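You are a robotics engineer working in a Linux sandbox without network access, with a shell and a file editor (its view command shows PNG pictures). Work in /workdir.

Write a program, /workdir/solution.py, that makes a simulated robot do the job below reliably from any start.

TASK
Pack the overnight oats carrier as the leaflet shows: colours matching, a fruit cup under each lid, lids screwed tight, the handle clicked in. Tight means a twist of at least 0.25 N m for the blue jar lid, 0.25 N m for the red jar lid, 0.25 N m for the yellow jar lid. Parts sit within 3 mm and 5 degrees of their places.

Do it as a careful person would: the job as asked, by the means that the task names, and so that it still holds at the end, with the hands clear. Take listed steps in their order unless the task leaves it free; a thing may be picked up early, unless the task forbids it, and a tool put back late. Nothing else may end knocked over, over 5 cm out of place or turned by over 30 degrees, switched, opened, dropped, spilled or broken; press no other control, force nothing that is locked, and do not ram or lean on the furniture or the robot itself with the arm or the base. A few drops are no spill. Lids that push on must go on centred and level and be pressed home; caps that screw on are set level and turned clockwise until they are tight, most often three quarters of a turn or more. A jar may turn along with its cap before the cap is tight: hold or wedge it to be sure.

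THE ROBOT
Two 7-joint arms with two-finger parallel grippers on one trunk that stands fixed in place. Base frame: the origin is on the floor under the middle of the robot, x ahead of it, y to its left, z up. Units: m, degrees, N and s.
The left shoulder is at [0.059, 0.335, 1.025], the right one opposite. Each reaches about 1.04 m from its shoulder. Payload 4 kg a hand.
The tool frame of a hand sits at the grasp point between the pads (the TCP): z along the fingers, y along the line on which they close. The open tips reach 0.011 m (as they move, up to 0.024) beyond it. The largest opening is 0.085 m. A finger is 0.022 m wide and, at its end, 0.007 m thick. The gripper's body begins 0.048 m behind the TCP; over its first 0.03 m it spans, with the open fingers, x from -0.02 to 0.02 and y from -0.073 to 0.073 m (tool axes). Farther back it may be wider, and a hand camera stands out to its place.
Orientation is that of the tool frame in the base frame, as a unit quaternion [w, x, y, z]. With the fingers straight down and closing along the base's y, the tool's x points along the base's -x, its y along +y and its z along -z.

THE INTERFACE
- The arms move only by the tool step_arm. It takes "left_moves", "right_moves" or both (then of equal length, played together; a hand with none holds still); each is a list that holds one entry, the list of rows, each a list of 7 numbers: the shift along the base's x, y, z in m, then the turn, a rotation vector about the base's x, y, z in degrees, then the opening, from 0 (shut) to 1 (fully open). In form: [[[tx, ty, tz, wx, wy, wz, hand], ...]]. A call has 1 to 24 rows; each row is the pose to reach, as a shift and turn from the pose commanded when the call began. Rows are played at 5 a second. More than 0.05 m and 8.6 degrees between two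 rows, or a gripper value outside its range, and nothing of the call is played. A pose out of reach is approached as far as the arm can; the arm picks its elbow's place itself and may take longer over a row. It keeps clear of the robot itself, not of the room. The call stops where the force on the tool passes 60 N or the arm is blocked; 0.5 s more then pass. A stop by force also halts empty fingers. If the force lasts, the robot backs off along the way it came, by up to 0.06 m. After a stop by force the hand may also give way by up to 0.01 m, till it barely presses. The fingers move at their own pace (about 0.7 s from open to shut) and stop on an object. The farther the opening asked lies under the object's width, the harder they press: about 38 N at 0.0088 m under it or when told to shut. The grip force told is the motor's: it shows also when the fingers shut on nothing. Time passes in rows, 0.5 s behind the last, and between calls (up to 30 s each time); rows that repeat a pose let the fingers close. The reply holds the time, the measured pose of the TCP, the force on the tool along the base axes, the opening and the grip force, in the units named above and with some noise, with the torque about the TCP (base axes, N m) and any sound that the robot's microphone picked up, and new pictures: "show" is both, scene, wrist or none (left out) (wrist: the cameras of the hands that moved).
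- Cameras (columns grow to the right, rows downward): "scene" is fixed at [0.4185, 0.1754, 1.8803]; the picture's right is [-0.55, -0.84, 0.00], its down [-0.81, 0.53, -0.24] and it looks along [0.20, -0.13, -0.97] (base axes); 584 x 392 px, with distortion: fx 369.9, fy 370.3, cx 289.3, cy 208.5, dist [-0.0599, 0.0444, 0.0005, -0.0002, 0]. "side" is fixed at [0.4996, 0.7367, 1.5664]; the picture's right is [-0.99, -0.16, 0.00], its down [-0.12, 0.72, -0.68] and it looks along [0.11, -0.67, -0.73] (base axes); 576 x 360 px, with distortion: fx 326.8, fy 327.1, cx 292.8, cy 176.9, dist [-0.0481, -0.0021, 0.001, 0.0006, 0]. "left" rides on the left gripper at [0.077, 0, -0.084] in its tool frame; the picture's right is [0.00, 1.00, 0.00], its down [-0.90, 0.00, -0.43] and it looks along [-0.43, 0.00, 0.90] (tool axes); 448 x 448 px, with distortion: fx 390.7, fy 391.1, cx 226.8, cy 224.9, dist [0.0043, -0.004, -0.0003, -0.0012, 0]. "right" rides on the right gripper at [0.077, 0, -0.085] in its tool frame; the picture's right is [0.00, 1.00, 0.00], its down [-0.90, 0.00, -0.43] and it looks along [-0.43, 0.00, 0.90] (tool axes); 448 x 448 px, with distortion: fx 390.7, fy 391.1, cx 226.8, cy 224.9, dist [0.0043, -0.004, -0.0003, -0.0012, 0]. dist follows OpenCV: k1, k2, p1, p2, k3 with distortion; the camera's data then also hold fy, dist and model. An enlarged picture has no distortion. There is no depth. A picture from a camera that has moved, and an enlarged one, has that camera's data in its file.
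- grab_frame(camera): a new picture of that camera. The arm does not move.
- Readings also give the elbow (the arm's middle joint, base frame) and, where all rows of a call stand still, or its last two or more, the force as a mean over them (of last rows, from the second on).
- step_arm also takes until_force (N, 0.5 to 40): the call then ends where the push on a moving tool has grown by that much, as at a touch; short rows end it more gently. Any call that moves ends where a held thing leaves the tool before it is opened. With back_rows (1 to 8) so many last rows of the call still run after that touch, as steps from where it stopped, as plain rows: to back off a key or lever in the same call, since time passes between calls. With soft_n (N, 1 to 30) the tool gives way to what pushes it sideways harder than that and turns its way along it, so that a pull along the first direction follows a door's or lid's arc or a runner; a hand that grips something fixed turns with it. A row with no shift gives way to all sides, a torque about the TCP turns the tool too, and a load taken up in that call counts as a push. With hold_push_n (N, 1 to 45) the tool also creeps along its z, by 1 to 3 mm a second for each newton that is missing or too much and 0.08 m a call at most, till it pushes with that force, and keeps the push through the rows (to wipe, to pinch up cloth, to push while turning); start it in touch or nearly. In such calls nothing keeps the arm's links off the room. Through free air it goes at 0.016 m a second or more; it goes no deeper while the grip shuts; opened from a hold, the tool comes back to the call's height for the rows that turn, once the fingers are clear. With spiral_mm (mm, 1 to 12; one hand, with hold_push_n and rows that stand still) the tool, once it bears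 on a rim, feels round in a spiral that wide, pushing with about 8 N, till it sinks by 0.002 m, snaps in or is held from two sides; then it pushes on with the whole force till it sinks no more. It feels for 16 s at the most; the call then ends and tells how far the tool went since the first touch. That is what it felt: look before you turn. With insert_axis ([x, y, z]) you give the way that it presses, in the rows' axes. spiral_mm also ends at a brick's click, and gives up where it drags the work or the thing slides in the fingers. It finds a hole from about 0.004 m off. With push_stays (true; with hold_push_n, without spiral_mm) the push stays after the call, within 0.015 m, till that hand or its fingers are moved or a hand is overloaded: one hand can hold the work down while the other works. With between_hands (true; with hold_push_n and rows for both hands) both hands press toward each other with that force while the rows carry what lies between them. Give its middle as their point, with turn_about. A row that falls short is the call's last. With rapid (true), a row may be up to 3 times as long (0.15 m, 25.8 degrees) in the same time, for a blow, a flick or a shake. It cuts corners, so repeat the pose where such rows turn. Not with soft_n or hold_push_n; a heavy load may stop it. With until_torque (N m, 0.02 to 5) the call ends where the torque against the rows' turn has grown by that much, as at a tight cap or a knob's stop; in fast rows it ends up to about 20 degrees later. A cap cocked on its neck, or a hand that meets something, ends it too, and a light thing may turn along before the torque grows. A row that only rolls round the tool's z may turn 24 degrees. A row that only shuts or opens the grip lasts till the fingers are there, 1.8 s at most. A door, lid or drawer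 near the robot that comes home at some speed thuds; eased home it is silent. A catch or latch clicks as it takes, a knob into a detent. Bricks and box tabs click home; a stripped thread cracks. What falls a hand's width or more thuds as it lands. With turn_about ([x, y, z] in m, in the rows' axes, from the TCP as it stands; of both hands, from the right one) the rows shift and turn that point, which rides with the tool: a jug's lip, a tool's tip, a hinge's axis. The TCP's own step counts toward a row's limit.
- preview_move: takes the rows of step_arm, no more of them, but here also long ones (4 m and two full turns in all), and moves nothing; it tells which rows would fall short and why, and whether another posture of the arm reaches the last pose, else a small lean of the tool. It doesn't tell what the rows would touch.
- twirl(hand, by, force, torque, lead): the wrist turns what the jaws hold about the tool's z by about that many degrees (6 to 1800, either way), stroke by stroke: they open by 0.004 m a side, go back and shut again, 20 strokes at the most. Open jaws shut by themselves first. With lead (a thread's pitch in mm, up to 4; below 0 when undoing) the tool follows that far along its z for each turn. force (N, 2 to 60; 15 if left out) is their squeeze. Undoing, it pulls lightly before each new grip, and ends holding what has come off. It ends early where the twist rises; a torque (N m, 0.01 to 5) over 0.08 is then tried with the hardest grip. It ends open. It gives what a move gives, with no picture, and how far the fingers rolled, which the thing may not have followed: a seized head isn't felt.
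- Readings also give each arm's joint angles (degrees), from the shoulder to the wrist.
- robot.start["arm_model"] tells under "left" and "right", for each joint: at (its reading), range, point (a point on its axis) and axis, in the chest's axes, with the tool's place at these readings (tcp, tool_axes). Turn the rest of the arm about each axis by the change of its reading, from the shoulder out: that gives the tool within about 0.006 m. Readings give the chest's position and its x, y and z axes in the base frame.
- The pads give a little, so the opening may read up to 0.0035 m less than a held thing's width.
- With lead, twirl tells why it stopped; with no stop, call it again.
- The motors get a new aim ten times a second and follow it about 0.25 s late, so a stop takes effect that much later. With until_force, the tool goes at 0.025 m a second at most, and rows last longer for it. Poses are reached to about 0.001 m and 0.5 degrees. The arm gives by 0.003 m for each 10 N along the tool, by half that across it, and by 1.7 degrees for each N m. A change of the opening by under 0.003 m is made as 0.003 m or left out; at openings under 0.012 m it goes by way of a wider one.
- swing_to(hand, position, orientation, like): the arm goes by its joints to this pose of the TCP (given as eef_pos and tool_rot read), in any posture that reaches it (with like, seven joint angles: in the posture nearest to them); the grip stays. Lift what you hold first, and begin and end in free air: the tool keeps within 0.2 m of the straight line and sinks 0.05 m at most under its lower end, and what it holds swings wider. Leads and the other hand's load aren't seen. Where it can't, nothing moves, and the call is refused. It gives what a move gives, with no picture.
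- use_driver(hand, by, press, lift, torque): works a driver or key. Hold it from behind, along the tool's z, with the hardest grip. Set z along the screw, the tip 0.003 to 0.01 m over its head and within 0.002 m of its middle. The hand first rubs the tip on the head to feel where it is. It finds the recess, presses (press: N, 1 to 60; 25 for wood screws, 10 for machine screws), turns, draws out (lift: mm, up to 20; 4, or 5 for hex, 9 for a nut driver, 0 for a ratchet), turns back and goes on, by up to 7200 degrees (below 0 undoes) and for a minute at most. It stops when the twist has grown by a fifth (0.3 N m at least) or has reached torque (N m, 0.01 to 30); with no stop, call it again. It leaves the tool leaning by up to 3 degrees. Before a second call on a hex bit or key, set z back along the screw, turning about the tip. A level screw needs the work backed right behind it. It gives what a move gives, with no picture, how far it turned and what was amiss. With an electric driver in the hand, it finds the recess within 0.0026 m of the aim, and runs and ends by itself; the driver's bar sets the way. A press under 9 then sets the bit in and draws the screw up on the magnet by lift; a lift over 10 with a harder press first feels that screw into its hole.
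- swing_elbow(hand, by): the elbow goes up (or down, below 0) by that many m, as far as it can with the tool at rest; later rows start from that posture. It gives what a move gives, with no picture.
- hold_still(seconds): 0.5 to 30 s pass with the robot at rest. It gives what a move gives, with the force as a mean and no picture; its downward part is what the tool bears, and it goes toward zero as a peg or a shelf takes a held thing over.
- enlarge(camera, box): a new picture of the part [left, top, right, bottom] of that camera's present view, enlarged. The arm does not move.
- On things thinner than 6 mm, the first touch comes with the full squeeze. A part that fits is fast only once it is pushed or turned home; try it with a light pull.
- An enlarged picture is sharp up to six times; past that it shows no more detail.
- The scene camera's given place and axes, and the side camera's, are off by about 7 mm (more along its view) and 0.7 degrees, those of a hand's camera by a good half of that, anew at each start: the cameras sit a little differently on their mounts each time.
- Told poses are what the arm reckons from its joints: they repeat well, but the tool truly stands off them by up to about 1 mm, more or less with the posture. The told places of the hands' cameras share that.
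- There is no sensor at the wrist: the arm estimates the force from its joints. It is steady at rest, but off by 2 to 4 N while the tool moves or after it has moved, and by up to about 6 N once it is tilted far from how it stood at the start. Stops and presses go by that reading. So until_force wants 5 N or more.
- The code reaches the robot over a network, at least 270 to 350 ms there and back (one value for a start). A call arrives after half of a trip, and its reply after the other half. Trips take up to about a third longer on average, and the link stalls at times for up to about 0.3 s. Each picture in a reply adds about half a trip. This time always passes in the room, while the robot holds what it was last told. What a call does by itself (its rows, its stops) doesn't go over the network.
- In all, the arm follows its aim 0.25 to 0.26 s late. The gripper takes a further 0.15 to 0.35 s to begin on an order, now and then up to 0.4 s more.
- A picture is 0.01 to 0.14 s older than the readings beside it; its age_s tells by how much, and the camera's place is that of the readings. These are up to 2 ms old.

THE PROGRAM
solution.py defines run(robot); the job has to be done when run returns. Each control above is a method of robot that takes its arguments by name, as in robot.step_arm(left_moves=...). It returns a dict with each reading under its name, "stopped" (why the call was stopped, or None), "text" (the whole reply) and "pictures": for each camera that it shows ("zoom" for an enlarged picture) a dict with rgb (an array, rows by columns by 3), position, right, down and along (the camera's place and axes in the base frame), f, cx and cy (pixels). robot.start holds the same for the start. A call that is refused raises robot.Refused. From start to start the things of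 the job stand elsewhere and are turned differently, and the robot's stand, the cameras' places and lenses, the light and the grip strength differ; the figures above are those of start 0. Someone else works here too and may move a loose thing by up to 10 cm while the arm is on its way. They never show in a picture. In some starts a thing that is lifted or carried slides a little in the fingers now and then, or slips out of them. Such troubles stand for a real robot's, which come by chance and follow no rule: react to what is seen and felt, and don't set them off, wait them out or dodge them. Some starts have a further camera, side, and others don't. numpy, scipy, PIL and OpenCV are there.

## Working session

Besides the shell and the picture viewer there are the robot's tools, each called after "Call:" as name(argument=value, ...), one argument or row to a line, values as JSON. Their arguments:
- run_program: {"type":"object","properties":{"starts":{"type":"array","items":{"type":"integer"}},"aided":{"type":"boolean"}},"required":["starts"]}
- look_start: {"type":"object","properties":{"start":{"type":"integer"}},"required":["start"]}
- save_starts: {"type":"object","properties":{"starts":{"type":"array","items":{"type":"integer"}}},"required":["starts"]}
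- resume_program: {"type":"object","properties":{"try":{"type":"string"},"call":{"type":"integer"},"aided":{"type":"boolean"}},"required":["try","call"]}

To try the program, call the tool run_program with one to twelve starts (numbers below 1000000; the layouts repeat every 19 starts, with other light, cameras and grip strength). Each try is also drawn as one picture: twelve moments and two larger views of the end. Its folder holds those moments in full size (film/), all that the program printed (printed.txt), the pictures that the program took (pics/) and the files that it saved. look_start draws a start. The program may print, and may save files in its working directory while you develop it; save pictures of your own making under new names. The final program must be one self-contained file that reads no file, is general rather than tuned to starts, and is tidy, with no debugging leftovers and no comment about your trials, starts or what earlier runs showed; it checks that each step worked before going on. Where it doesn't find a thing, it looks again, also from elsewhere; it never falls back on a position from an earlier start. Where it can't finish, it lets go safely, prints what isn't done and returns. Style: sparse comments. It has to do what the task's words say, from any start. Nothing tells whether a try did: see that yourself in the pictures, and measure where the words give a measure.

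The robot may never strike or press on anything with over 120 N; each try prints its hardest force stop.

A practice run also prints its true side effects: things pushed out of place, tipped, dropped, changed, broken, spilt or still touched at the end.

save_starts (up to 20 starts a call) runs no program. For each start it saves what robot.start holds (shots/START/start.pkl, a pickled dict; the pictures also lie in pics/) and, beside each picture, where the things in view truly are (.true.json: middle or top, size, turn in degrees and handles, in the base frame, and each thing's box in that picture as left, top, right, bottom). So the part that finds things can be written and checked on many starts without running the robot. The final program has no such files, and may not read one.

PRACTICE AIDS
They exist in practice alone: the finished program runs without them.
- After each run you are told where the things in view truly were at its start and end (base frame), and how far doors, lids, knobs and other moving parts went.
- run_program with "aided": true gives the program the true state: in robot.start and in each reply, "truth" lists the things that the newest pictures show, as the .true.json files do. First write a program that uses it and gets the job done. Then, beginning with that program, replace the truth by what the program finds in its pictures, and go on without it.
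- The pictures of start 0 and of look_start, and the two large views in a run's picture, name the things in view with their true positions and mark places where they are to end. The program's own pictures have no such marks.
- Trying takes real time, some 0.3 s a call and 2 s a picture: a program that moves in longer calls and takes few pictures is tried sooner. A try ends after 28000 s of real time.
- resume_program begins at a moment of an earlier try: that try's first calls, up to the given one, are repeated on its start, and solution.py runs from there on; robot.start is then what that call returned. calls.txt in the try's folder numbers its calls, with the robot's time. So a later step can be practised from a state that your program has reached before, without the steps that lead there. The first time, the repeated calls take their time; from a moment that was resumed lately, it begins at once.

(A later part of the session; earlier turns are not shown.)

```bash
cd /workdir && ls && wc -l src/*.py && cat src/h_pack.py
```

```text
build.py
dev.py
e1.py
e2.py
e3.py
e4.py
e5.py
ed.py
fake.py
fallen.pkl
fin.py
final_021.py
jars.pkl
lg.sh
lint.py
lr.sh
mont.py
mounts.pkl
mounts2.pkl
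off.py
old_base.py
out.txt
pics
plan_test.py
runs
shapefit.py
shots
sim0.py
slips.py
solution.py
src
src_017
src_018
src_019
src_020
src_021
src_old
start0
t1.py
t10.py
t11.py
t12.py
t13.py
t14.py
t15.py
t16.py
t17.py
t2.py
t20.py
t21.py
t22.py
t23.py
t24.py
t25.py
t26.py
t27.py
t28.py
t29.py
t3.py
t30.py
t31.py
t32.py
t33.py
t34.py
t35.py
t36.py
t37.py
t38.py
t39.py
t4.py
t40.py
t41.py
t42.py
t43.py
t44.py
t45.py
t46.py
t47.py
t5.py
t6.py
t7.py
t8.py
t9.py
v
vc.py
vf.py
vw.py
vz.py
   188 src/a_base.py
   251 src/b_vision.py
   220 src/c_arm.py
   203 src/d_parts.py
   245 src/e_find.py
   319 src/f_cell.py
   160 src/g_plan.py
   434 src/h_pack.py
    73 src/y_debug.py
    16 src/z_run.py
  2109 total
# ---------------------------------------------------------------- packing

TOUCH, PRESS = 7, 45
GENTLE, FIRM = 4 * MM, 9 * MM
HOVER = 0.01
THREAD, STROKE = 540, 290
TIGHT = 0.65
POCKET_PLAY = 3.5
PROBES = np.vstack([0 * X, rot(Z, np.arange(0, 360, 60)) @ X])


class Packer(Cell):
    """The steps of the job."""

    def seat(self, part):
        T = self.carrier.pose @ part.seat
        if part.base:
            T[:2, 3] = part.base.pose[:2, 3]
        return T

    def nearest_seat(self, part, T):
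        """Of the equal ways in which the part can sit in its seat, the one nearest to pose T."""
        return min(self.seat(part) @ part.kind.turns, key=lambda seat: apart(seat, T)[1])

    def is_socket(self, part, stage):
        """Whether the part has to be lined up with its seat or holder, not just laid down."""
        return stage is SEAT or (part.kind.slender and angle(stage[:3, 2], Z) < 20)

    def gripping(self, arm):
        return arm.gap > max(arm.width - 4.5 * MM, arm.opening * MAX_GAP + 0.8 * MM)

    def check_grip(self, arm):
        if not self.gripping(arm):
            raise Trouble('it is not in the hand')

    def close_on(self, arm, tool, squeeze):
        arm.engaged = True
        if arm.follow(np.array([backed(tool, STAND_OFF - 0.01), tool]), 0.005, until_force=TOUCH + 2):
            raise Trouble('the fingers met something')
        arm.grip(arm.width - squeeze)
        log('gripped', arm.gap / MM, arm.read('finger_force'), arm.read('ft_force'))  #DBG
        self.check_grip(arm)
        if arm.gap > arm.width + 3 * MM:
            raise Trouble('the fingers closed on something else')

    def pick(self, arm, part, grasp, width):
        arm.width = width
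        self.park(self.other(arm))
        arm.set_gap(arm.width + 2 * FINGER_ROOM)
        self.travel(arm, backed(part.pose @ grasp, STAND_OFF))
        view = arm.snap()
        fit = fit_outline(part.standing, part.pose, [view], self.screens(part), FINE, (1, 1, 0.6, 0.7, 0.7, 1))
        report('pick', part, fit, view)  #DBG
        if fit.share < 0.35 and fit.due > 10:
            raise Trouble('it has moved')
        part.pose = fit.pose
        self.close_on(arm, part.pose @ grasp, FIRM if part.kind.slender else GENTLE)
        arm.load, arm.hold, arm.held_gap, arm.tries = part, inv(grasp), arm.gap, 0
        part.turned, arm.snapped, self.other(arm).snapped = 0.0, False, False
        self.lift(arm, part)

    def lift(self, arm, part):
        """Raise a part: straight if it stands, else slanting where that has more room or leaves the table's edge."""
        low = max(self.bench.top - place(part.pose, part.kind.hull)[:, 2].min(), 0)
        slants = np.vstack([0 * X] + [slant * rot(Z, np.arange(0, 360, 45)) @ X for slant in (0.5, 1)])
        slants = slants[:1] if abs(part.pose[2, 2]) > 0.98 and low < 0.01 else slants
        ways = (slants + Z) * (part.kind.depth + HOVER + low)
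        paths = shifted(arm.aim, ways[:, None] * np.linspace(0.25, 1, 4)[:, None])
        room = self.obstacles(part).clearance(moved_balls(paths, arm.balls(arm.gap)), 6 * MM).mean(1)
        brink = self.bench.brink(part.middle + ways)
        best = np.argmin(0.4 * norm(slants) - room / MM + brink / 0.03 + np.maximum(arm.strain(paths[:, -1]) - 1, 0) * 20)
        if best: log('   slant', slants[best], room[[0, best]] / MM)  #DBG
        if arm.line(paths[best, -1], 0.005, until_force=20):
            self.release(arm)
            raise Trouble('it could not be lifted')

    def sense_hold(self, arm, view):
        """Measure how the part sits in the fingers, where it may have slid."""
        self.check_grip(arm)
        part, tool = arm.load, view.tool
        others, held = self.screens(part), tool @ arm.hold
        tips = tool @ pose(p=(0, 0, tip_reach(arm.gap) - 0.008))
        fit = fit_outline(part, held, [view], others, FINE, part.kind.give, tips)
        report('hold', part, fit, view)  #DBG
        if fit.share < 0.62 and not part.kind.sag:
            slides = (shifted(tips, tool[:3, 0] * x * MM - drop * MM * Z) @ pose(rot(Y, turn)) @ inv(tips) @ held
                      for x in (-4, 0, 4) for drop in range(-4, 32, 4) for turn in (0, -9, 9, -18, 18))
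            slid = max((fit_outline(part, T, [view], others, FINE, (4, 0.5, 4, 1, 8, 1), tips) for T in slides),
                       key=lambda fit: fit.merit)
            report('slid', part, slid, view)  #DBG
            # Glare may wash the colour out of a face, so the bare edges decide.
            old, new = (fit_outline(part.bare, T, [view], others, FINE, part.kind.give, tips) for T in (held, slid.pose))
            log('   bare', old.share, new.share)  #DBG
            if slid.share > 0.55 and new.share > old.share + 0.1:
                fit = slid
            elif old.share > 0.75:
                fit = old
        log('   hold change', twist_to(held, fit.pose) * np.r_[[1000] * 3, [57.3] * 3], arm.gap / MM)  #DBG
        if fit.share > 0.3:
            arm.hold = inv(tool) @ fit.pose
        part.pose = tool @ arm.hold
        return (fit.share > 0.42 or part.kind.slender) and abs(arm.gap - arm.held_gap) < 2 * MM

    def sense_swing(self, arm):
        """Have the other hand look how a slender part hangs, which its own camera hardly shows."""
        part, helper = arm.load, self.other(arm)
        views = self.study(place(part.pose, part.kind.centre[None] / 2)[0], 0.3, -helper.side * np.array([10, 60]), 50, part)
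        self.park(helper)
        self.track(views)
        pivot = pose(part.pose[:3, :3], backed(part.pose @ inv(arm.hold), 0.008 - tip_reach(arm.gap))[:3, 3])
        swings = pivot @ pose(rot(Y, np.arange(-12, 13, 3))) @ inv(pivot) @ part.pose
        fit = max((fit_outline(part, T, views, self.screens(part), NEAR, (1, 1, 2, 2, 2, 0.3), pivot) for T in swings),
                  key=lambda fit: fit.merit)
        swung = pose(fit.pose[:3, :3], pivot[:3, 3]) @ inv(pivot) @ part.pose
        if views: report('swing', part, fit, views[-1])  #DBG
        log('   swing', len(views), (swung - part.pose)[:3, 3] / MM, 'whole', (fit.pose - part.pose)[:3, 3] / MM)  #DBG
        if fit.share > 0.4 and apart(swung, part.pose)[0] > 1.2 * MM:
            arm.hold, part.pose = arm.hold @ inv(part.pose) @ swung, swung

    def sense_seat(self, part, view):
        """Measure the carrier, if it is in sight, and the jar that the part goes on."""
        in_sight = len(view.visible(self.carrier, self.carrier.pose, self.screens(self.carrier))) > 70
        if not self.track([view]) and in_sight:
            self.find_carrier()
            raise Trouble('the carrier had moved')
        if part.base:
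            jar = part.base
            fit = fit_outline(jar, jar.pose, [view], self.screens(jar), FINE[1:], (0.4, 0.4, 0.1, 0.1, 0.1, 1.5))
            report('base', jar, fit, view)  #DBG
            if fit.share > 0.5:
                jar.pose = fit.pose

    def line_up(self, arm, stage, height, witnessed):
        """Hover with the held part over a stage or its seat; gives the tool pose that puts it there."""
        self.park(self.other(arm))
        part, view = arm.load, arm.snap()
        exact = self.is_socket(part, stage)
        for step in range(6):
            firm = self.sense_hold(arm, view)
            if exact and not firm:
                part.holder = None
                raise Trouble('it has slid in the fingers')
            tools = (self.seat(part) if stage is SEAT else stage) @ part.kind.turns @ inv(arm.hold)
            costs = effort(arm, tools, arm.width, self.obstacles(part), spare=0)
            if np.isinf(costs.min()):
                raise Trouble('it is not held in a way that fits')
            shift, turn = np.array([apart(shifted(tool, height * Z), view.tool) for tool in tools]).T
            best = np.argmin(costs + np.minimum(turn / 4 + shift * 100, 3))
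            log('   align', shift[best] / MM, turn[best])  #DBG
            if step and shift[best] < 2 * MM and turn[best] < 2 or (step > 2 and not exact):
                return tools[best]
            hover = shifted(tools[best], (height + 0.035 * (not firm)) * Z)
            if norm((hover - arm.aim)[:2, 3]) > 8 * MM or turn[best] > 6:
                self.travel(arm, shifted(hover, 0.012 * Z))
            if not firm:
                return tools[best]
            arm.line(hover, 0.01)
            view = arm.snap()
            part.pose = view.tool @ arm.hold
            if witnessed and not step:
                self.sense_swing(arm)
            if stage is SEAT:
                self.sense_seat(part, view)
        raise Trouble('it could not be lined up')

    def put(self, arm, stage):
        """Lower the held part onto a stage, or else into its seat, and let go."""
        part, kind = arm.load, arm.load.kind
        exact = self.is_socket(part, stage)
        height = HOVER + (kind.depth + kind.sag) * exact
        for probes in (PROBES[:1], PROBES):
            tool = self.line_up(arm, stage, height, exact and kind.slender and (kind.fastens or probes is PROBES))
            for probe in kind.capture * min(arm.tries, 2) * probes @ rot(Z, heading((tool @ CAMERA)[:3, 2])).T:
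                goal = shifted(tool, probe)
                above = shifted(goal, ((arm.aim - goal)[2, 3] - 2 * MM) * Z)
                arm.follow(np.array([above, shifted(goal, -1.5 * MM * Z)]), 0.002, until_force=TOUCH)
                left = arm.pose[2, 3] - goal[2, 3]
                log('   descent', part.name, 'left', left / MM, 'xy', (arm.pose - goal)[:2, 3] / MM)  #DBG
                self.check_grip(arm)
                if left < kind.slack + kind.sag or not exact:
                    return self.release(arm)
                arm.line(shifted(arm.aim, 6 * MM * Z), 0.004)
            arm.line(shifted(arm.aim, (height - left) * Z), 0.01)
        if stage is not SEAT:
            part.holder = None
        raise Trouble('it does not go in')

    def release(self, arm):
        if arm.load:
            arm.load.pose, arm.load = arm.pose @ arm.hold, None
        arm.grip(max(arm.width + 2 * FINGER_ROOM, arm.gap))
        arm.line(backed(arm.aim, STAND_OFF))
        arm.engaged = False

    def accept(self, part, T):
        """Count the part as packed if pose T is in its seat; from then on it goes with the carrier."""
        seat = self.nearest_seat(part, T)
        across, up = norm((T - seat)[:2, 3]), (T - seat)[2, 3]
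        turn = angle(T[:3, 2], Z) if part.kind.round else apart(seat, T)[1]
        log('   seated', across / MM, up / MM, turn)  #DBG
        part.packed = across < 3.2 * MM and -3 * MM < up < part.kind.slack and turn < 4.5
        if part.packed:
            part.proud = up * part.kind.fastens
            self.move_carrier(self.carrier.pose)
        return part.packed

    def verify(self, part, views=()):
        """Look whether the part sits in its seat, from further sides if need be."""
        for distance in (None, 0.24, 0.28)[not views:]:
            if distance:
                views = self.study(place(self.seat(part), part.kind.centre[None] / 2)[0], distance, part=part)
            if self.track(views):
                seat = self.nearest_seat(part, part.pose)
                seat[2, 3] += part.kind.fastens * np.clip((part.pose - seat)[2, 3], 0, part.kind.slack)
                fit = max((fit_outline(part.standing, T, views, self.screens(part), FINE, (1, 1, 2, 0.7, 0.7, 1.5))
                           for T in (seat, part.pose)), key=lambda fit: fit.share)
                report('verify', part, fit, views[-1])  #DBG
                if fit.share > 0.43 and self.accept(part, fit.pose):
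                    return
        part.packed = False
        raise Trouble('it is not seen in its seat')

    def come_over(self, part, point, turns, width, roll=0, handicaps=(0, 0)):
        """Bring the finger tips over a point of a packed part, with the wrist rolled about as asked."""
        tools = backed(pose(self.carrier.pose[:3, :3] @ turns @ DOWN, point), tip_reach(width))
        costs = np.array([effort(arm, tools, width, self.obstacles(part), spare=0) + handicap
                          + np.abs(arm.posture(tools)[3] - roll) / 20 for arm, handicap in zip(self.arms, handicaps)])
        if np.isinf(costs.min()):
            raise Trouble('it is out of reach')
        hand, turn = np.unravel_index(costs.argmin(), costs.shape)
        arm, tool = self.arms[hand], tools[turn]
        self.park(self.other(arm))
        arm.width = width
        arm.set_gap(width and width + 2 * FINGER_ROOM)
        self.travel(arm, backed(tool, STAND_OFF))
        log('   over', arm.name, np.array(arm.posture(tool)))  #DBG
        return arm, tool

    def centre(self, arm, part, tool):
        """The tool pose, corrected by a look at the packed part below."""
        view, before = arm.snap(), part.middle
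        self.track([view])
        fit = fit_outline(part, part.pose, [view], self.screens(part), FINE, (1, 1, 0.3, 0.3, 0.3, 1))
        report('over', part, fit, view)  #DBG
        if fit.share < 0.3:
            raise Trouble('it has moved')
        part.pose = fit.pose
        return shifted(tool, (part.middle - before) * [1, 1, 0])

    def steadying(self, arm, point):
        """The cost and grasp with which the arm best holds the carrier while the other hand turns at point."""
        kind, tools = self.carrier.kind, self.carrier.pose @ self.carrier.kind.grasps
        swept = Solids([post(80, -20, 60), post(110, 50, 400)]).scaled(MM).at(pose(p=point))
        costs = effort(arm, tools, kind.widths, self.obstacles() + swept, spare=0) + kind.costs
        costs -= 5 * norm(tools[:, :3, 3] - point)
        return (costs.min(), kind.grasps[costs.argmin()]) if np.isfinite(costs.min()) else (20, None)

    def steady(self, arm, grasp):
        arm.width = self.carrier.kind.widths[0]
        log('   steady', arm.name, grasp[:3, 3] / MM, grasp[:3, 2])  #DBG
        arm.set_gap(arm.width + 2 * FINGER_ROOM)
        self.travel(arm, backed(self.carrier.pose @ grasp, STAND_OFF))
        if not self.track([arm.snap()]):
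            raise Trouble('the carrier had moved')
        self.close_on(arm, self.carrier.pose @ grasp, FIRM)

    def screw(self, lid):
        """Turn a lid in long strokes, the last part slowly, till it is felt to be tight."""
        width, point = lid.kind.widths[0], lid.pose[:3, 3] + 0.012 * Z
        costs, grasps = zip(*(self.steadying(self.other(arm), point + 0.02 * Z) for arm in self.arms))
        arm, tool = self.come_over(lid, point, rot(Z, np.arange(0, 360, 5)), width, STROKE / 2, costs)
        helper, grasp = self.other(arm), grasps[self.arms.index(arm)]
        if grasp is not None:
            self.steady(helper, grasp)
        tool = self.centre(arm, lid, tool)
        self.close_on(arm, tool, FIRM)
        stroke, tight = 0, False
        def state():  #DBG
            if DBG['last'].get('truth') is not None: arm.snap(); log('TRUTH', [(t['name'], t['yaw'], t['centre']) for t in DBG['last'].get('truth') or [] if 'carrier' in t['name'] or (t['name'].startswith(lid.name.split()[0]) and 'jar' in t['name'])])  #DBG
        state()  #DBG
        for _ in range(10):
            if stroke > STROKE - 20:
                arm.grip(width + 2 * FINGER_ROOM)
                arm.resync()
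                arm.roll(-stroke, 20)
                arm.line(shifted(tool, -2 * MM * Z))
                arm.grip(width - FIRM)
                stroke = 0
            self.check_grip(arm)
            free = min(THREAD - 15 - lid.turned, STROKE - stroke)
            by, step = (free, 18) if free > 10 else (min(48, STROKE - stroke), 2)
            went, stopped = arm.roll(by, step, hold_push_n=8, until_torque=TIGHT)
            stroke, lid.turned = stroke + went, lid.turned + went
            slipping = lid.turned > THREAD + 20 and arm.read('ft_torque')[2] > TIGHT / 2
            tight = 'torque' in (stopped or '') or slipping
            log('ROLL', round(went, 1), round(lid.turned, 1), 'z', arm.pose[:3, 3] / MM, 'T', arm.read('ft_torque'), bool(stopped), 'j7', arm.read('joint angles')[6])  #DBG
            if stopped or tight:
                break
        if tight:
            arm.roll(-POCKET_PLAY, 2)
        state()  #DBG
        self.release(arm)
        if grasp is not None:
            self.release(helper)
        return tight

    def click(self, handle):
        """Press the handle straight down with the tips of the shut fingers; tells whether it snapped in."""
        leans = np.array([rot(Y, -lean) @ rot(Z, yaw) for lean in (0, 5, 10) for yaw in (0, 180)])
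        arm, tool = self.come_over(handle, handle.middle + 0.01 * Z, leans, 0)
        tool, arm.engaged = self.centre(arm, handle, tool), True
        if not arm.follow(shifted(tool, np.outer((0.01, -0.015), Z)), 0.004, until_force=TOUCH):
            raise Trouble('the fingers did not meet it')
        log('touched', (arm.pose - tool)[:3, 3] / MM)  #DBG
        arm.play([arm.aim] * 12, hold_push_n=PRESS)
        log('pressed', (arm.pose - tool)[:3, 3] / MM, arm.read('ft_force'))  #DBG
        arm.follow(np.array([shifted(tool, 0.01 * Z), backed(tool, STAND_OFF)]), 0.02)
        arm.engaged = False
        return any(each.snapped for each in self.arms)

    def fasten(self, part):
        snapshot(self, 'fasten ' + part.name)  #DBG
        felt = self.screw(part) if part.base else self.click(part)
        part.proud = 0
        self.move_carrier(self.carrier.pose)
        self.verify(part)
        log('FASTENED', part.name, felt, part.packed, part.proud / MM)  #DBG
        part.tight = felt and part.proud < 2.5 * MM
        if not part.tight:
            raise Trouble('it is not fast yet')

    def recover(self):
        """After trouble: get empty hands out of the way, and look for a part that has fallen."""
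        for arm in self.arms:
            part, near = arm.load, arm.pose[:3, 3]
            fallen = part and not self.gripping(arm)
            if fallen or (arm.engaged and not part):
                self.release(arm)
            if fallen:
                part.pose = None
                self.hunt(near=np.r_[near[:2], self.bench.top + 0.02])

    def free(self, part, failures):
        """Take a part that is hemmed in, while the other hand holds the neighbour that was in the way."""
        loose = [thing for thing in self.known(self.carrier, part) if not thing.packed and norm(thing.middle - part.middle) < 0.22]
        for spare, neighbour, arm in itertools.product((0.5, 0.1), loose, self.nearer(part.middle)):
            rescue = Planner(self, part, failures, [arm], neighbour).rescue(spare)
            if rescue:
                log('FREE', part.name, 'by lifting', neighbour.name)  #DBG
                self.inspect(neighbour)
                helper, grasp, width, _ = Planner(self, neighbour, failures, [self.other(arm)]).first_leg()
                neighbour.stage = neighbour.pose
                self.pick(helper, neighbour, grasp, width)
                return rescue
        raise Trouble('no grasp reaches it')

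    def advance(self, part, failures):
        """Take a part one leg further: to a stage, or into its seat. A lifted neighbour goes back afterwards."""
        arm = max(self.arms, key=lambda arm: (arm.load is part, bool(arm.load)))
        if not arm.load:
            snapshot(self, 'pack ' + part.name)  #DBG
            self.inspect(part)
            if self.accept(part, part.pose):
                return
            try:
                arm, grasp, width, part.stage = Planner(self, part, failures).first_leg()
            except Trouble:
                arm, grasp, width, part.stage = self.free(part, failures)
            self.pick(arm, part, grasp, width)
        part = arm.load
        if arm.tries > 1 or part.stage is ANYWHERE:
            part.stage = Planner(self, part, failures).resting_place(arm)
        arm.tries += 1
        self.put(arm, part.stage)
        if part.stage is SEAT:
            self.verify(part, [arm.snap()])

    def pack(self, part):
        """Get a part seated and fastened, in spite of mishaps."""
        failures, troubled = 0, False
        for turn in range(20):
            if part.done or failures > 8:
                break
            try:
                if troubled:
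                    self.recover()
                troubled = False
                if part.packed:
                    self.fasten(part)
                else:
                    self.advance(part, failures + turn // 5)
            except Trouble as trouble:
                print(f'{part.name}: {trouble}')
                log('TROUBLE', part.name, str(trouble)[:150])  #DBG
                failures, troubled = failures + (3 if part.pose is None else 1), True
        if not part.done:
            raise Trouble(f'the {part.name} could not be packed')

    def survey(self):
        self.hunt(self.set_up())
        self.bench.unseen = Solids([])
        for part in self.known():
            if part.kind.slender and angle(part.pose[:3, 2], Z) < 10:
                part.holder = part.pose
                self.bench.furniture += part.kind.holders.at(part.pose)
        packs = [part for part in self.known() if part.tint == CYAN]
        for part, T in zip(packs, sorted((part.pose for part in packs), key=lambda T: -T[1, 3])):
            part.pose = T

    def agenda(self):
        """The leaflet's steps in order; within a step the far seats come first, so that less is carried over."""
        for _, step in itertools.groupby(self.parts, key=lambda part: part.kind):
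            step = list(step)
            source = np.mean([part.middle for part in step if part.pose is not None] or [self.carrier.middle], axis=0)
            yield from sorted(step, key=lambda part: -norm(self.seat(part)[:3, 3] - source))

    def work(self):
        if RESUME: self.survey = lambda: resumed(self)  #DBG
        self.survey()
        for part in self.agenda():
            if SKIP(part): continue  #DBG
            if DROP: stress(self, part); continue  #DBG
            self.pack(part)

    def withdraw(self, arm):
        """Set down whatever the hand holds, and take it out of the way."""
        if arm.load:
            try:
                self.put(arm, Planner(self, arm.load, 0).resting_place(arm))
            except Trouble:
                arm.line(shifted(arm.aim, (self.bench.table - arm.aim[2, 3]) * Z), 0.005, until_force=TOUCH)
        if arm.engaged:
            self.release(arm)
        self.park(arm)
```

```bash
cd /workdir && cat src/f_cell.py && cat t47.py
```

```text
# ---------------------------------------------------------------- moving and looking

CARRY_ROOM = 0.012


class Cell:
    """Both arms and all that is known of the things before them."""

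    def __init__(self, robot):
        self.arms = [Arm(robot, hand) for hand in HANDS]
        self.carrier, self.parts = Part('carrier', carrier_kind()), kit()
        self.bench = None

    def other(self, arm):
        return self.arms[arm is self.arms[0]]

    def nearer(self, point):
        return sorted(self.arms, key=lambda arm: norm(arm.shoulder - point))

    def known(self, *without):
        return [thing for thing in [self.carrier, *self.parts] if thing.pose is not None and thing not in without]

    def clutter(self, *without):
        """All that stands on the table."""
        return sum((thing.solids for thing in self.known(*without)), self.bench.furniture + self.bench.unseen)

    def obstacles(self, *without):
        return self.bench.ground + self.clutter(*without) if self.bench else Solids([])

    def screens(self, *without):
        return sight_screens(self.known(*without))

    def route(self, arm, start, target, gap, margin=0.018):
        """A free path between two tool poses, or None; it leaves and arrives vertically where it can."""
        balls, obstacles = arm.balls(gap, margin / 2), self.obstacles(arm.load) + self.other(arm).solids
        ends = np.array([start, target])
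        room, limit = obstacles.clearance(moved_balls(ends, balls)), max(1.1, arm.strain(ends).max() + 0.05)
        span = max(0.727, arm.posture(ends)[0].max())

        def leg(poses, end=1.0):
            poses = arm.drawn_in(poses, span)
            easy = arm.strain(poses).max() < limit
            return poses if easy and obstacles.clearance(moved_balls(poses, balls)).min() > min(end - MM, margin) else None
        heights = ends[:, 2, 3] - ends[:, 2, 3].min()
        exits = [np.outer(np.maximum(rise - heights, rise / 4), Z) for rise in (0, 0.03, 0.06, 0.1, 0.15, 0.2)]
        exits += sorted(np.random.default_rng(0).uniform((-0.1, -0.1, 0), (0.1, 0.1, 0.15), (200, 2, 3)), key=np.linalg.norm)
        exits += [np.outer(rises, Z) for rises in itertools.product((0.1, 0.15, 0.2, 0.25), repeat=2)]
        for A, B in shifted(ends, np.array(exits)):
            out, into = leg(blend(start, A, step=0.01), room[0]), leg(blend(B, target, step=0.01), room[1])
            if out is not None and into is not None:
                for pivot, turn in itertools.product((0, 0.15, WRIST_TO_TCP), (0, 360, -360)):
                    across = leg(blend(A, B, turn, pivot))
                    if across is not None:
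                        return np.concatenate([out, across, into])
        return None

    def low_paths(self, arm, line, obstacles, span):
        """Bent variants of a line of tool poses, each as low as the obstacles allow, and what a fall on each risks."""
        kind, balls, steps = arm.load.kind, arm.balls(arm.gap), np.arange(len(line))
        shapes = np.vstack([np.zeros(3), np.random.default_rng(0).normal(size=(40, 3)) * (0.05, 0.03, 0.015)])
        bends = shapes @ np.sin(np.outer((1, 2, 3), steps * np.pi / steps[-1]))
        heights = place(line @ arm.hold, kind.hull)[..., 2].min(1) - self.bench.top - 0.015
        aside = unit(np.cross(Z, (line[-1] - line[0])[:3, 3]))
        paths = arm.drawn_in(shifted(line, bends[..., None] * aside - np.outer(heights, Z)), span)
        lifts = np.full(bends.shape, 0.16)
        for less in (0.08, 0.04, 0.02, 0.01, 0.005):
            lower = moved_balls(shifted(paths, (lifts - less)[..., None] * Z), balls)
            lifts -= less * (obstacles.clearance(lower, CARRY_ROOM) >= CARRY_ROOM)
        lifts[:, [0, -1]] = np.maximum(lifts[:, [0, -1]], heights[[0, -1]])
        lifts = (lifts[:, None] - 0.015 * np.maximum(np.abs(steps - steps[:, None]) - 1, 0)).max(-1)
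        paths = shifted(paths, lifts[..., None] * Z)
        below = place(paths @ arm.hold, kind.centre[None]) * [1, 1, 0] + (self.bench.top + 5 * MM) * Z
        crowding = 1 - self.clutter(arm.load).clearance(as_balls(below), 0.04) / 0.04
        risks = 1 + lifts / 0.02 + 3 * crowding + (self.bench.brink(below[..., 0, :]) / 0.012) ** 2
        return paths, ((norm(np.diff(paths[..., :3, 3], axis=1)) + 4 * MM) * risks[:, 1:]).sum(1)

    def low_route(self, arm, target):
        """A free path that keeps the load low, and over the bare board where it can; or None."""
        balls, obstacles = arm.balls(arm.gap), self.obstacles(arm.load) + self.other(arm).solids
        ends, options = np.array([arm.aim, target]), []
        room = np.insert(obstacles.clearance(moved_balls(ends, balls), CARRY_ROOM), 1, CARRY_ROOM)
        limit, span = max(1.0, arm.strain(ends).max() + 0.02), max(0.724, arm.posture(ends)[0].max())
        leaning = angle(ends[:, :3, 2], -Z).max() > 10
        for turn, level in itertools.product((0, 360, -360), (True, False)[:1 + leaning]):
            line = blend(arm.aim, target, turn, step=0.012, level=level)
            if arm.strain(arm.drawn_in(line, span)).max() < limit + 0.3:
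                paths, risks = self.low_paths(arm, line, obstacles, span)
                options += zip(risks * (1 if level else 1.4), paths)
        for _, path in sorted(options, key=lambda option: option[0]):
            legs = blend(arm.aim, path[0], step=0.01), path, blend(path[-1], target, step=0.01)
            if arm.strain(path).max() < limit and all(
                    obstacles.clearance(moved_balls(leg, balls)).min() > least - 2 * MM for leg, least in zip(legs, room)):
                return np.concatenate(legs)
        return None

    def berth(self, arm):
        """Where an arm waits: at rest, or with its load level over its own end of the board."""
        if not arm.load:
            return arm.rest
        turns = np.arange(-180, 180, 15)
        poses = pose(rot(Z, turns) @ arm.aim[:3, :3], self.bench.spot(-70, 340 * arm.side, 260))
        return poses[np.argmin(arm.strain(poses) + np.abs(turns) / 400)]

    def way(self, arm, target):
        """A free path from where the arm is, by a detour or with less room if need be, and the speed for it."""
        path = self.low_route(arm, target) if arm.load and norm((target - arm.aim)[:2, 3]) > 0.03 else None
        if path is not None:
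            return path, 0.015
        gap = arm.gap if arm.load else max(arm.gap, arm.opening * MAX_GAP)
        for margin, stops in itertools.product((0.018, 0.006), ([arm.aim, target], [arm.aim, self.berth(arm), target])):
            paths = [self.route(arm, A, B, gap, margin) for A, B in zip(stops, stops[1:])]
            if all(path is not None for path in paths):
                return np.concatenate(paths), min(0.03 if arm.load else 0.04, 2.5 * margin)
        return None

    def unwind(self, arm):
        """The arm's own choice of elbow winds up its shoulder in time; a swing from above undoes that."""
        if arm.wound and not arm.load:
            log('   unwind', arm.name, arm.read('joint angles'))  #DBG
            way = self.way(arm, arm.rest)
            if way:
                arm.follow(*way)
            if arm.aim[2, 3] > arm.rest[2, 3] - 0.18:
                arm.swing_home()

    def travel(self, arm, target):
        self.unwind(arm)
        way = self.way(arm, target)
        if way is None:
            raise Trouble('there is no free way')
        if way[1] < 0.02 or len(way[0]) > 60: log('   tight or long way', way[1], len(way[0]))  #DBG
        induce(self, arm, way[0])  #DBG
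        stopped = arm.follow(*way)
        if arm.load:
            arm.load.pose = arm.aim @ arm.hold
        if stopped:
            arm.engaged = True
            raise Trouble(f'the {arm.name} arm was stopped: {stopped}')

    def park(self, arm):
        berth = self.berth(arm)
        if apart(arm.aim, berth)[0] > 0.02:
            self.travel(arm, berth)

    def look(self, arm, target, tilt, azimuth, distance, unlike=(), part=None):
        """A view of target from about the given direction, with a clear sight of part; None if there is no such place."""
        tilts = (tilt, tilt / 2) if part else (tilt,)
        grid = np.meshgrid(tilts, np.arange(-180, 180, 20), np.arange(-180, 180, 15), indexing='ij')
        tilts, turns, rolls = (values.ravel() for values in grid)
        directions = rot(Z, azimuth + turns) @ rot(Y, -tilts) @ -Z
        poses = aim_camera(target, directions, distance, rolls)
        strain = arm.strain(poses)
        cost = np.abs(turns) * tilt / 1500 + strain ** 2 + norm(rotvec(poses[:, :3, :3] @ arm.aim[:3, :3].T)) / 200
        if part:
            screens, marks = self.screens(part), place(part.pose, part.edges[::7, POINT])
            hidden = [screens.hide(eye, marks).mean() for eye in target - distance * directions[rolls == 0]]
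            cost += 4 * np.repeat(hidden, len(rolls) // len(hidden)) + (tilt - tilts) / 15
        for view in unlike:
            cost += 5 * (angle(directions, target - view.eye) < 0.8 * tilt)
        order = [i for i in np.argsort(cost) if strain[i] < 0.95]
        obstacles, balls = self.obstacles() + self.other(arm).solids, gripper_balls(MAX_GAP)
        free = (poses[i] for i in order if obstacles.clearance(moved_balls(poses[i], balls)) > 0.022)
        for T in itertools.islice(free, 4):
            if self.route(arm, arm.aim, T, MAX_GAP) is not None:
                arm.set_gap(MAX_GAP)
                self.travel(arm, T)
                return arm.snap()
        return None

    def set_up(self):
        """Find the carrier and calibrate both cameras on it."""
        for arm in self.arms:
            arm.swing_home()
        for arm, ahead, aside in itertools.product(self.arms, (0.6, 0.5, 0.7), (0.1, -0.1, 0.3)):
            self.park(self.other(arm))
            view = self.look(arm, np.array([ahead, aside * arm.side, arm.shoulder[2] - 0.25]), 10, 0, 0.42)
            fit = view and spot_carrier(self.carrier, view)
            if fit:
                break
        else:
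            raise Trouble('the carrier was not found')
        self.carrier.pose = turned_onto(fit.pose, fit.pose[:3, 2], Z)
        self.bench = Bench(self.carrier.pose)
        views = []
        for arm in (arm, self.other(arm)):
            self.park(self.other(arm))
            mine = []
            for tilt, azimuth in ((0, 0), (25, -80), (30, 0), (25, 80), (15, 150), (35, -40), (35, 40)):
                view = self.look(arm, self.carrier.middle, tilt, azimuth, 0.33, mine)
                mine += [view] if view else []
                if len(mine) >= 4 and calibrate(arm, self.carrier, mine):
                    break
            else:
                raise Trouble(f'the {arm.name} camera could not be calibrated')
            self.bench = Bench(self.carrier.pose)
            log('mount', arm.name, arm.mount[:3, 3] / MM, rotvec(arm.mount[:3, :3]), self.carrier.pose[:3, 3] / MM)  #DBG
            views += mine + self.sweep(arm, 0)
        return views

    def sweep(self, arm, variant):
        """Views of the arm's half of the table."""
        self.park(self.other(arm))
        views = []
        for x, y, tilt, azimuth in ((120, 40, 15, 0), (70, 250, 35, 50), (50, 420, 35, 0), (-110, 440, 35, 90),
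                                    (-110, 240, 35, -90), (-20, 340, 20, -120)):
            target = self.bench.spot(x - 25 * variant, (y + 30 * variant) * arm.side, 20 + 60 * (y < 100))
            views.append(self.look(arm, target, tilt, (azimuth + 70 * variant) * arm.side, 0.38 - 0.03 * variant))
        return [view for view in views if view]

    def locate(self, parts, views):
        """Search the views for the parts, the most distinct shapes first."""
        for part in parts:
            part.pose = None
        for part in sorted(parts, key=lambda part: part.kind.rank):
            seats = [self.carrier.pose @ other.seat for other in self.parts if other.kind is part.kind and not other.packed]
            fit = search(part, views, self.known(), self.bench, seats)
            part.pose = fit and fit.pose
            report('locate', part, fit)  #DBG

    def study(self, point, distance=0.26, azimuths=(-50, 50), tilt=35, part=None):
        """Oblique views of a point, or of a part there; a hand that holds this part stays where it is."""
        views = []
        for arm in self.nearer(point):
            if len(views) < 2 and not arm.load:
                if part is None or self.other(arm).load is not part:
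                    self.park(self.other(arm))
                for azimuth in azimuths:
                    view = self.look(arm, point, tilt, heading(point - arm.shoulder) + azimuth, distance, views, part)
                    views += [view] if view else []
        return views

    def missing(self):
        return [part for part in self.parts if part.pose is None]

    def hunt(self, views=(), near=None):
        """Look for the missing parts: at promising patches, round a point, then everywhere."""
        for variant in range(4):
            self.locate(self.missing(), views)
            for part in self.missing():
                spots = []
                for _, T in ranked_guesses(part, views, self.known(), self.bench):
                    if part.pose is None and len(spots) < 3 and all(norm(T[:3, 3] - spot) > 0.08 for spot in spots):
                        spots.append(place(T, part.kind.centre[None])[0])
                        self.locate([part], self.study(spots[-1], 0.28, (-100, 0, 100), 35 - 12 * (variant % 2)))
            if not self.missing() or variant == 3:
                return
            if near is not None and variant == 0:
                views = self.study(near, 0.36, (-100, 0, 100), 25)
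                if norm(near - self.carrier.middle) < 0.15:
                    self.track(views)
            else:
                views = [view for arm in self.arms for view in self.sweep(arm, variant)]

    def inspect(self, part):
        """Measure a loose part from close by, and find again whatever has been moved round it."""
        for attempt in range(3):
            if part.pose is None:
                self.hunt()
            if part.pose is None:
                break
            near = part.middle
            views = self.study(near, azimuths=np.add((-50, 50), 40 * attempt), part=part)
            if norm(near - self.carrier.middle) < 0.15:
                self.track(views)
            moved = []
            for thing in self.known(self.carrier):
                if not thing.packed and norm(thing.middle - near) < 0.2:
                    others = self.screens(thing)
                    fit = fit_outline(thing.standing, thing.pose, views, others, NEAR, (6, 6, 6, 10, 10, 10))
                    if thing is part and fit.share > 0.3:
                        fit = polish(part, fit, views, others)
                        report('inspect', part, fit, views[-1])  #DBG
                    if thing is part and fit.share > 0.66:
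                        part.pose = fit.pose
                    elif thing is part or (fit.due > 40 and fit.share < 0.3):
                        log('moved?', thing.name, fit.share, fit.due)  #DBG
                        moved.append(thing)
            self.locate(moved, views)
            if not self.missing():
                return
            self.hunt(near=near)
        if part.pose is None:
            raise Trouble('it was not found')

    def track(self, views):
        """Follow the carrier, which slides easily, and what is packed in it; tells whether it was seen."""
        others, fits = self.screens(self.carrier), []
        for reaches, play, turn in ((FINE, 1.5, 0), (NEAR, 5, 0), (COARSE, 15, 0), (COARSE, 15, -12), (COARSE, 15, 12)):
            if all(fit.share < 0.55 for fit in fits):
                start = pose(rot(Z, turn) @ self.carrier.pose[:3, :3], [*self.carrier.pose[:2, 3], self.bench.top])
                fits.append(fit_outline(self.carrier, start, views, others, reaches, (play, play, 0.5, 0.05, 0.05, play / 2)))
                if views: report('track', self.carrier, fits[-1], views[-1])  #DBG
        fit = max(fits, key=lambda fit: fit.share)
        seen = fit.share > 0.46 and fit.found > 25
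        if seen:
            self.move_carrier(fit.pose)
        return seen

    def move_carrier(self, T):
        self.carrier.pose = turned_onto(T, T[:3, 2], Z)
        for part in self.parts:
            if part.packed:
                part.pose = shifted(self.carrier.pose @ part.seat, part.proud * Z)

    def find_carrier(self):
        """Measure the carrier with an empty hand, wherever it has gone."""
        for distance in (0.3, 0.4, 0.45):
            views = self.study(self.carrier.middle, distance)
            if self.track(views):
                return
            for view in views:
                fit = spot_carrier(self.carrier, view, self.parts)
                if fit:
                    self.move_carrier(fit.pose)
                    if self.track(views):
                        return
        raise Trouble('the carrier was not found')


"where the helper looks from"
exec(open('sim0.py').read())
log=lambda *a:None
import time
for run in ('018_start39','018_start40','018_start49','018_start41'):
    c=mock(run); order=list(c.agenda())
    for p in order:
        if p.kind.slender:
          for arm in c.arms:
            try: _,G,wd,st=Planner(c,p,0,[arm]).first_leg()
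            except Trouble: continue
            if st is not None: continue
            tools=c.seat(p)@p.kind.turns@G; tool=tools[effort(arm,tools,wd,c.obstacles(p),0).argmin()]; old=p.pose
            arm.aim=shifted(tool,(HOVER+p.kind.depth+p.kind.sag)*Z); arm.load,arm.hold=p,inv(G); arm.set_gap(wd); p.pose=arm.aim@arm.hold
            h=c.other(arm); h.aim=h.rest; pt=place(p.pose,p.kind.centre[None]/2)[0]; t=time.time(); aim=arm.aim
            V=c.study(pt,.3,-h.side*np.array([10,60]),50,p); c.park(h); assert arm.aim is aim
            w=lambda T:backed(T,WRIST_TO_TCP)[:3,3]
            print(run[-2:],p.name,arm.name,[(int(heading(pt-v.eye)),int(angle(pt-v.eye,-Z)),round(float(h.strain(v.tool)),2),round(norm(w(v.tool)-w(arm.aim)),2),round(float(c.screens(p).hide(v.eye,place(p.pose,p.edges[:,POINT])).mean()),2)) for v in V],round(time.time()-t))
            arm.load=None; arm.aim=arm.rest; p.pose=old
        p.pose=c.seat(p); p.packed=True
```

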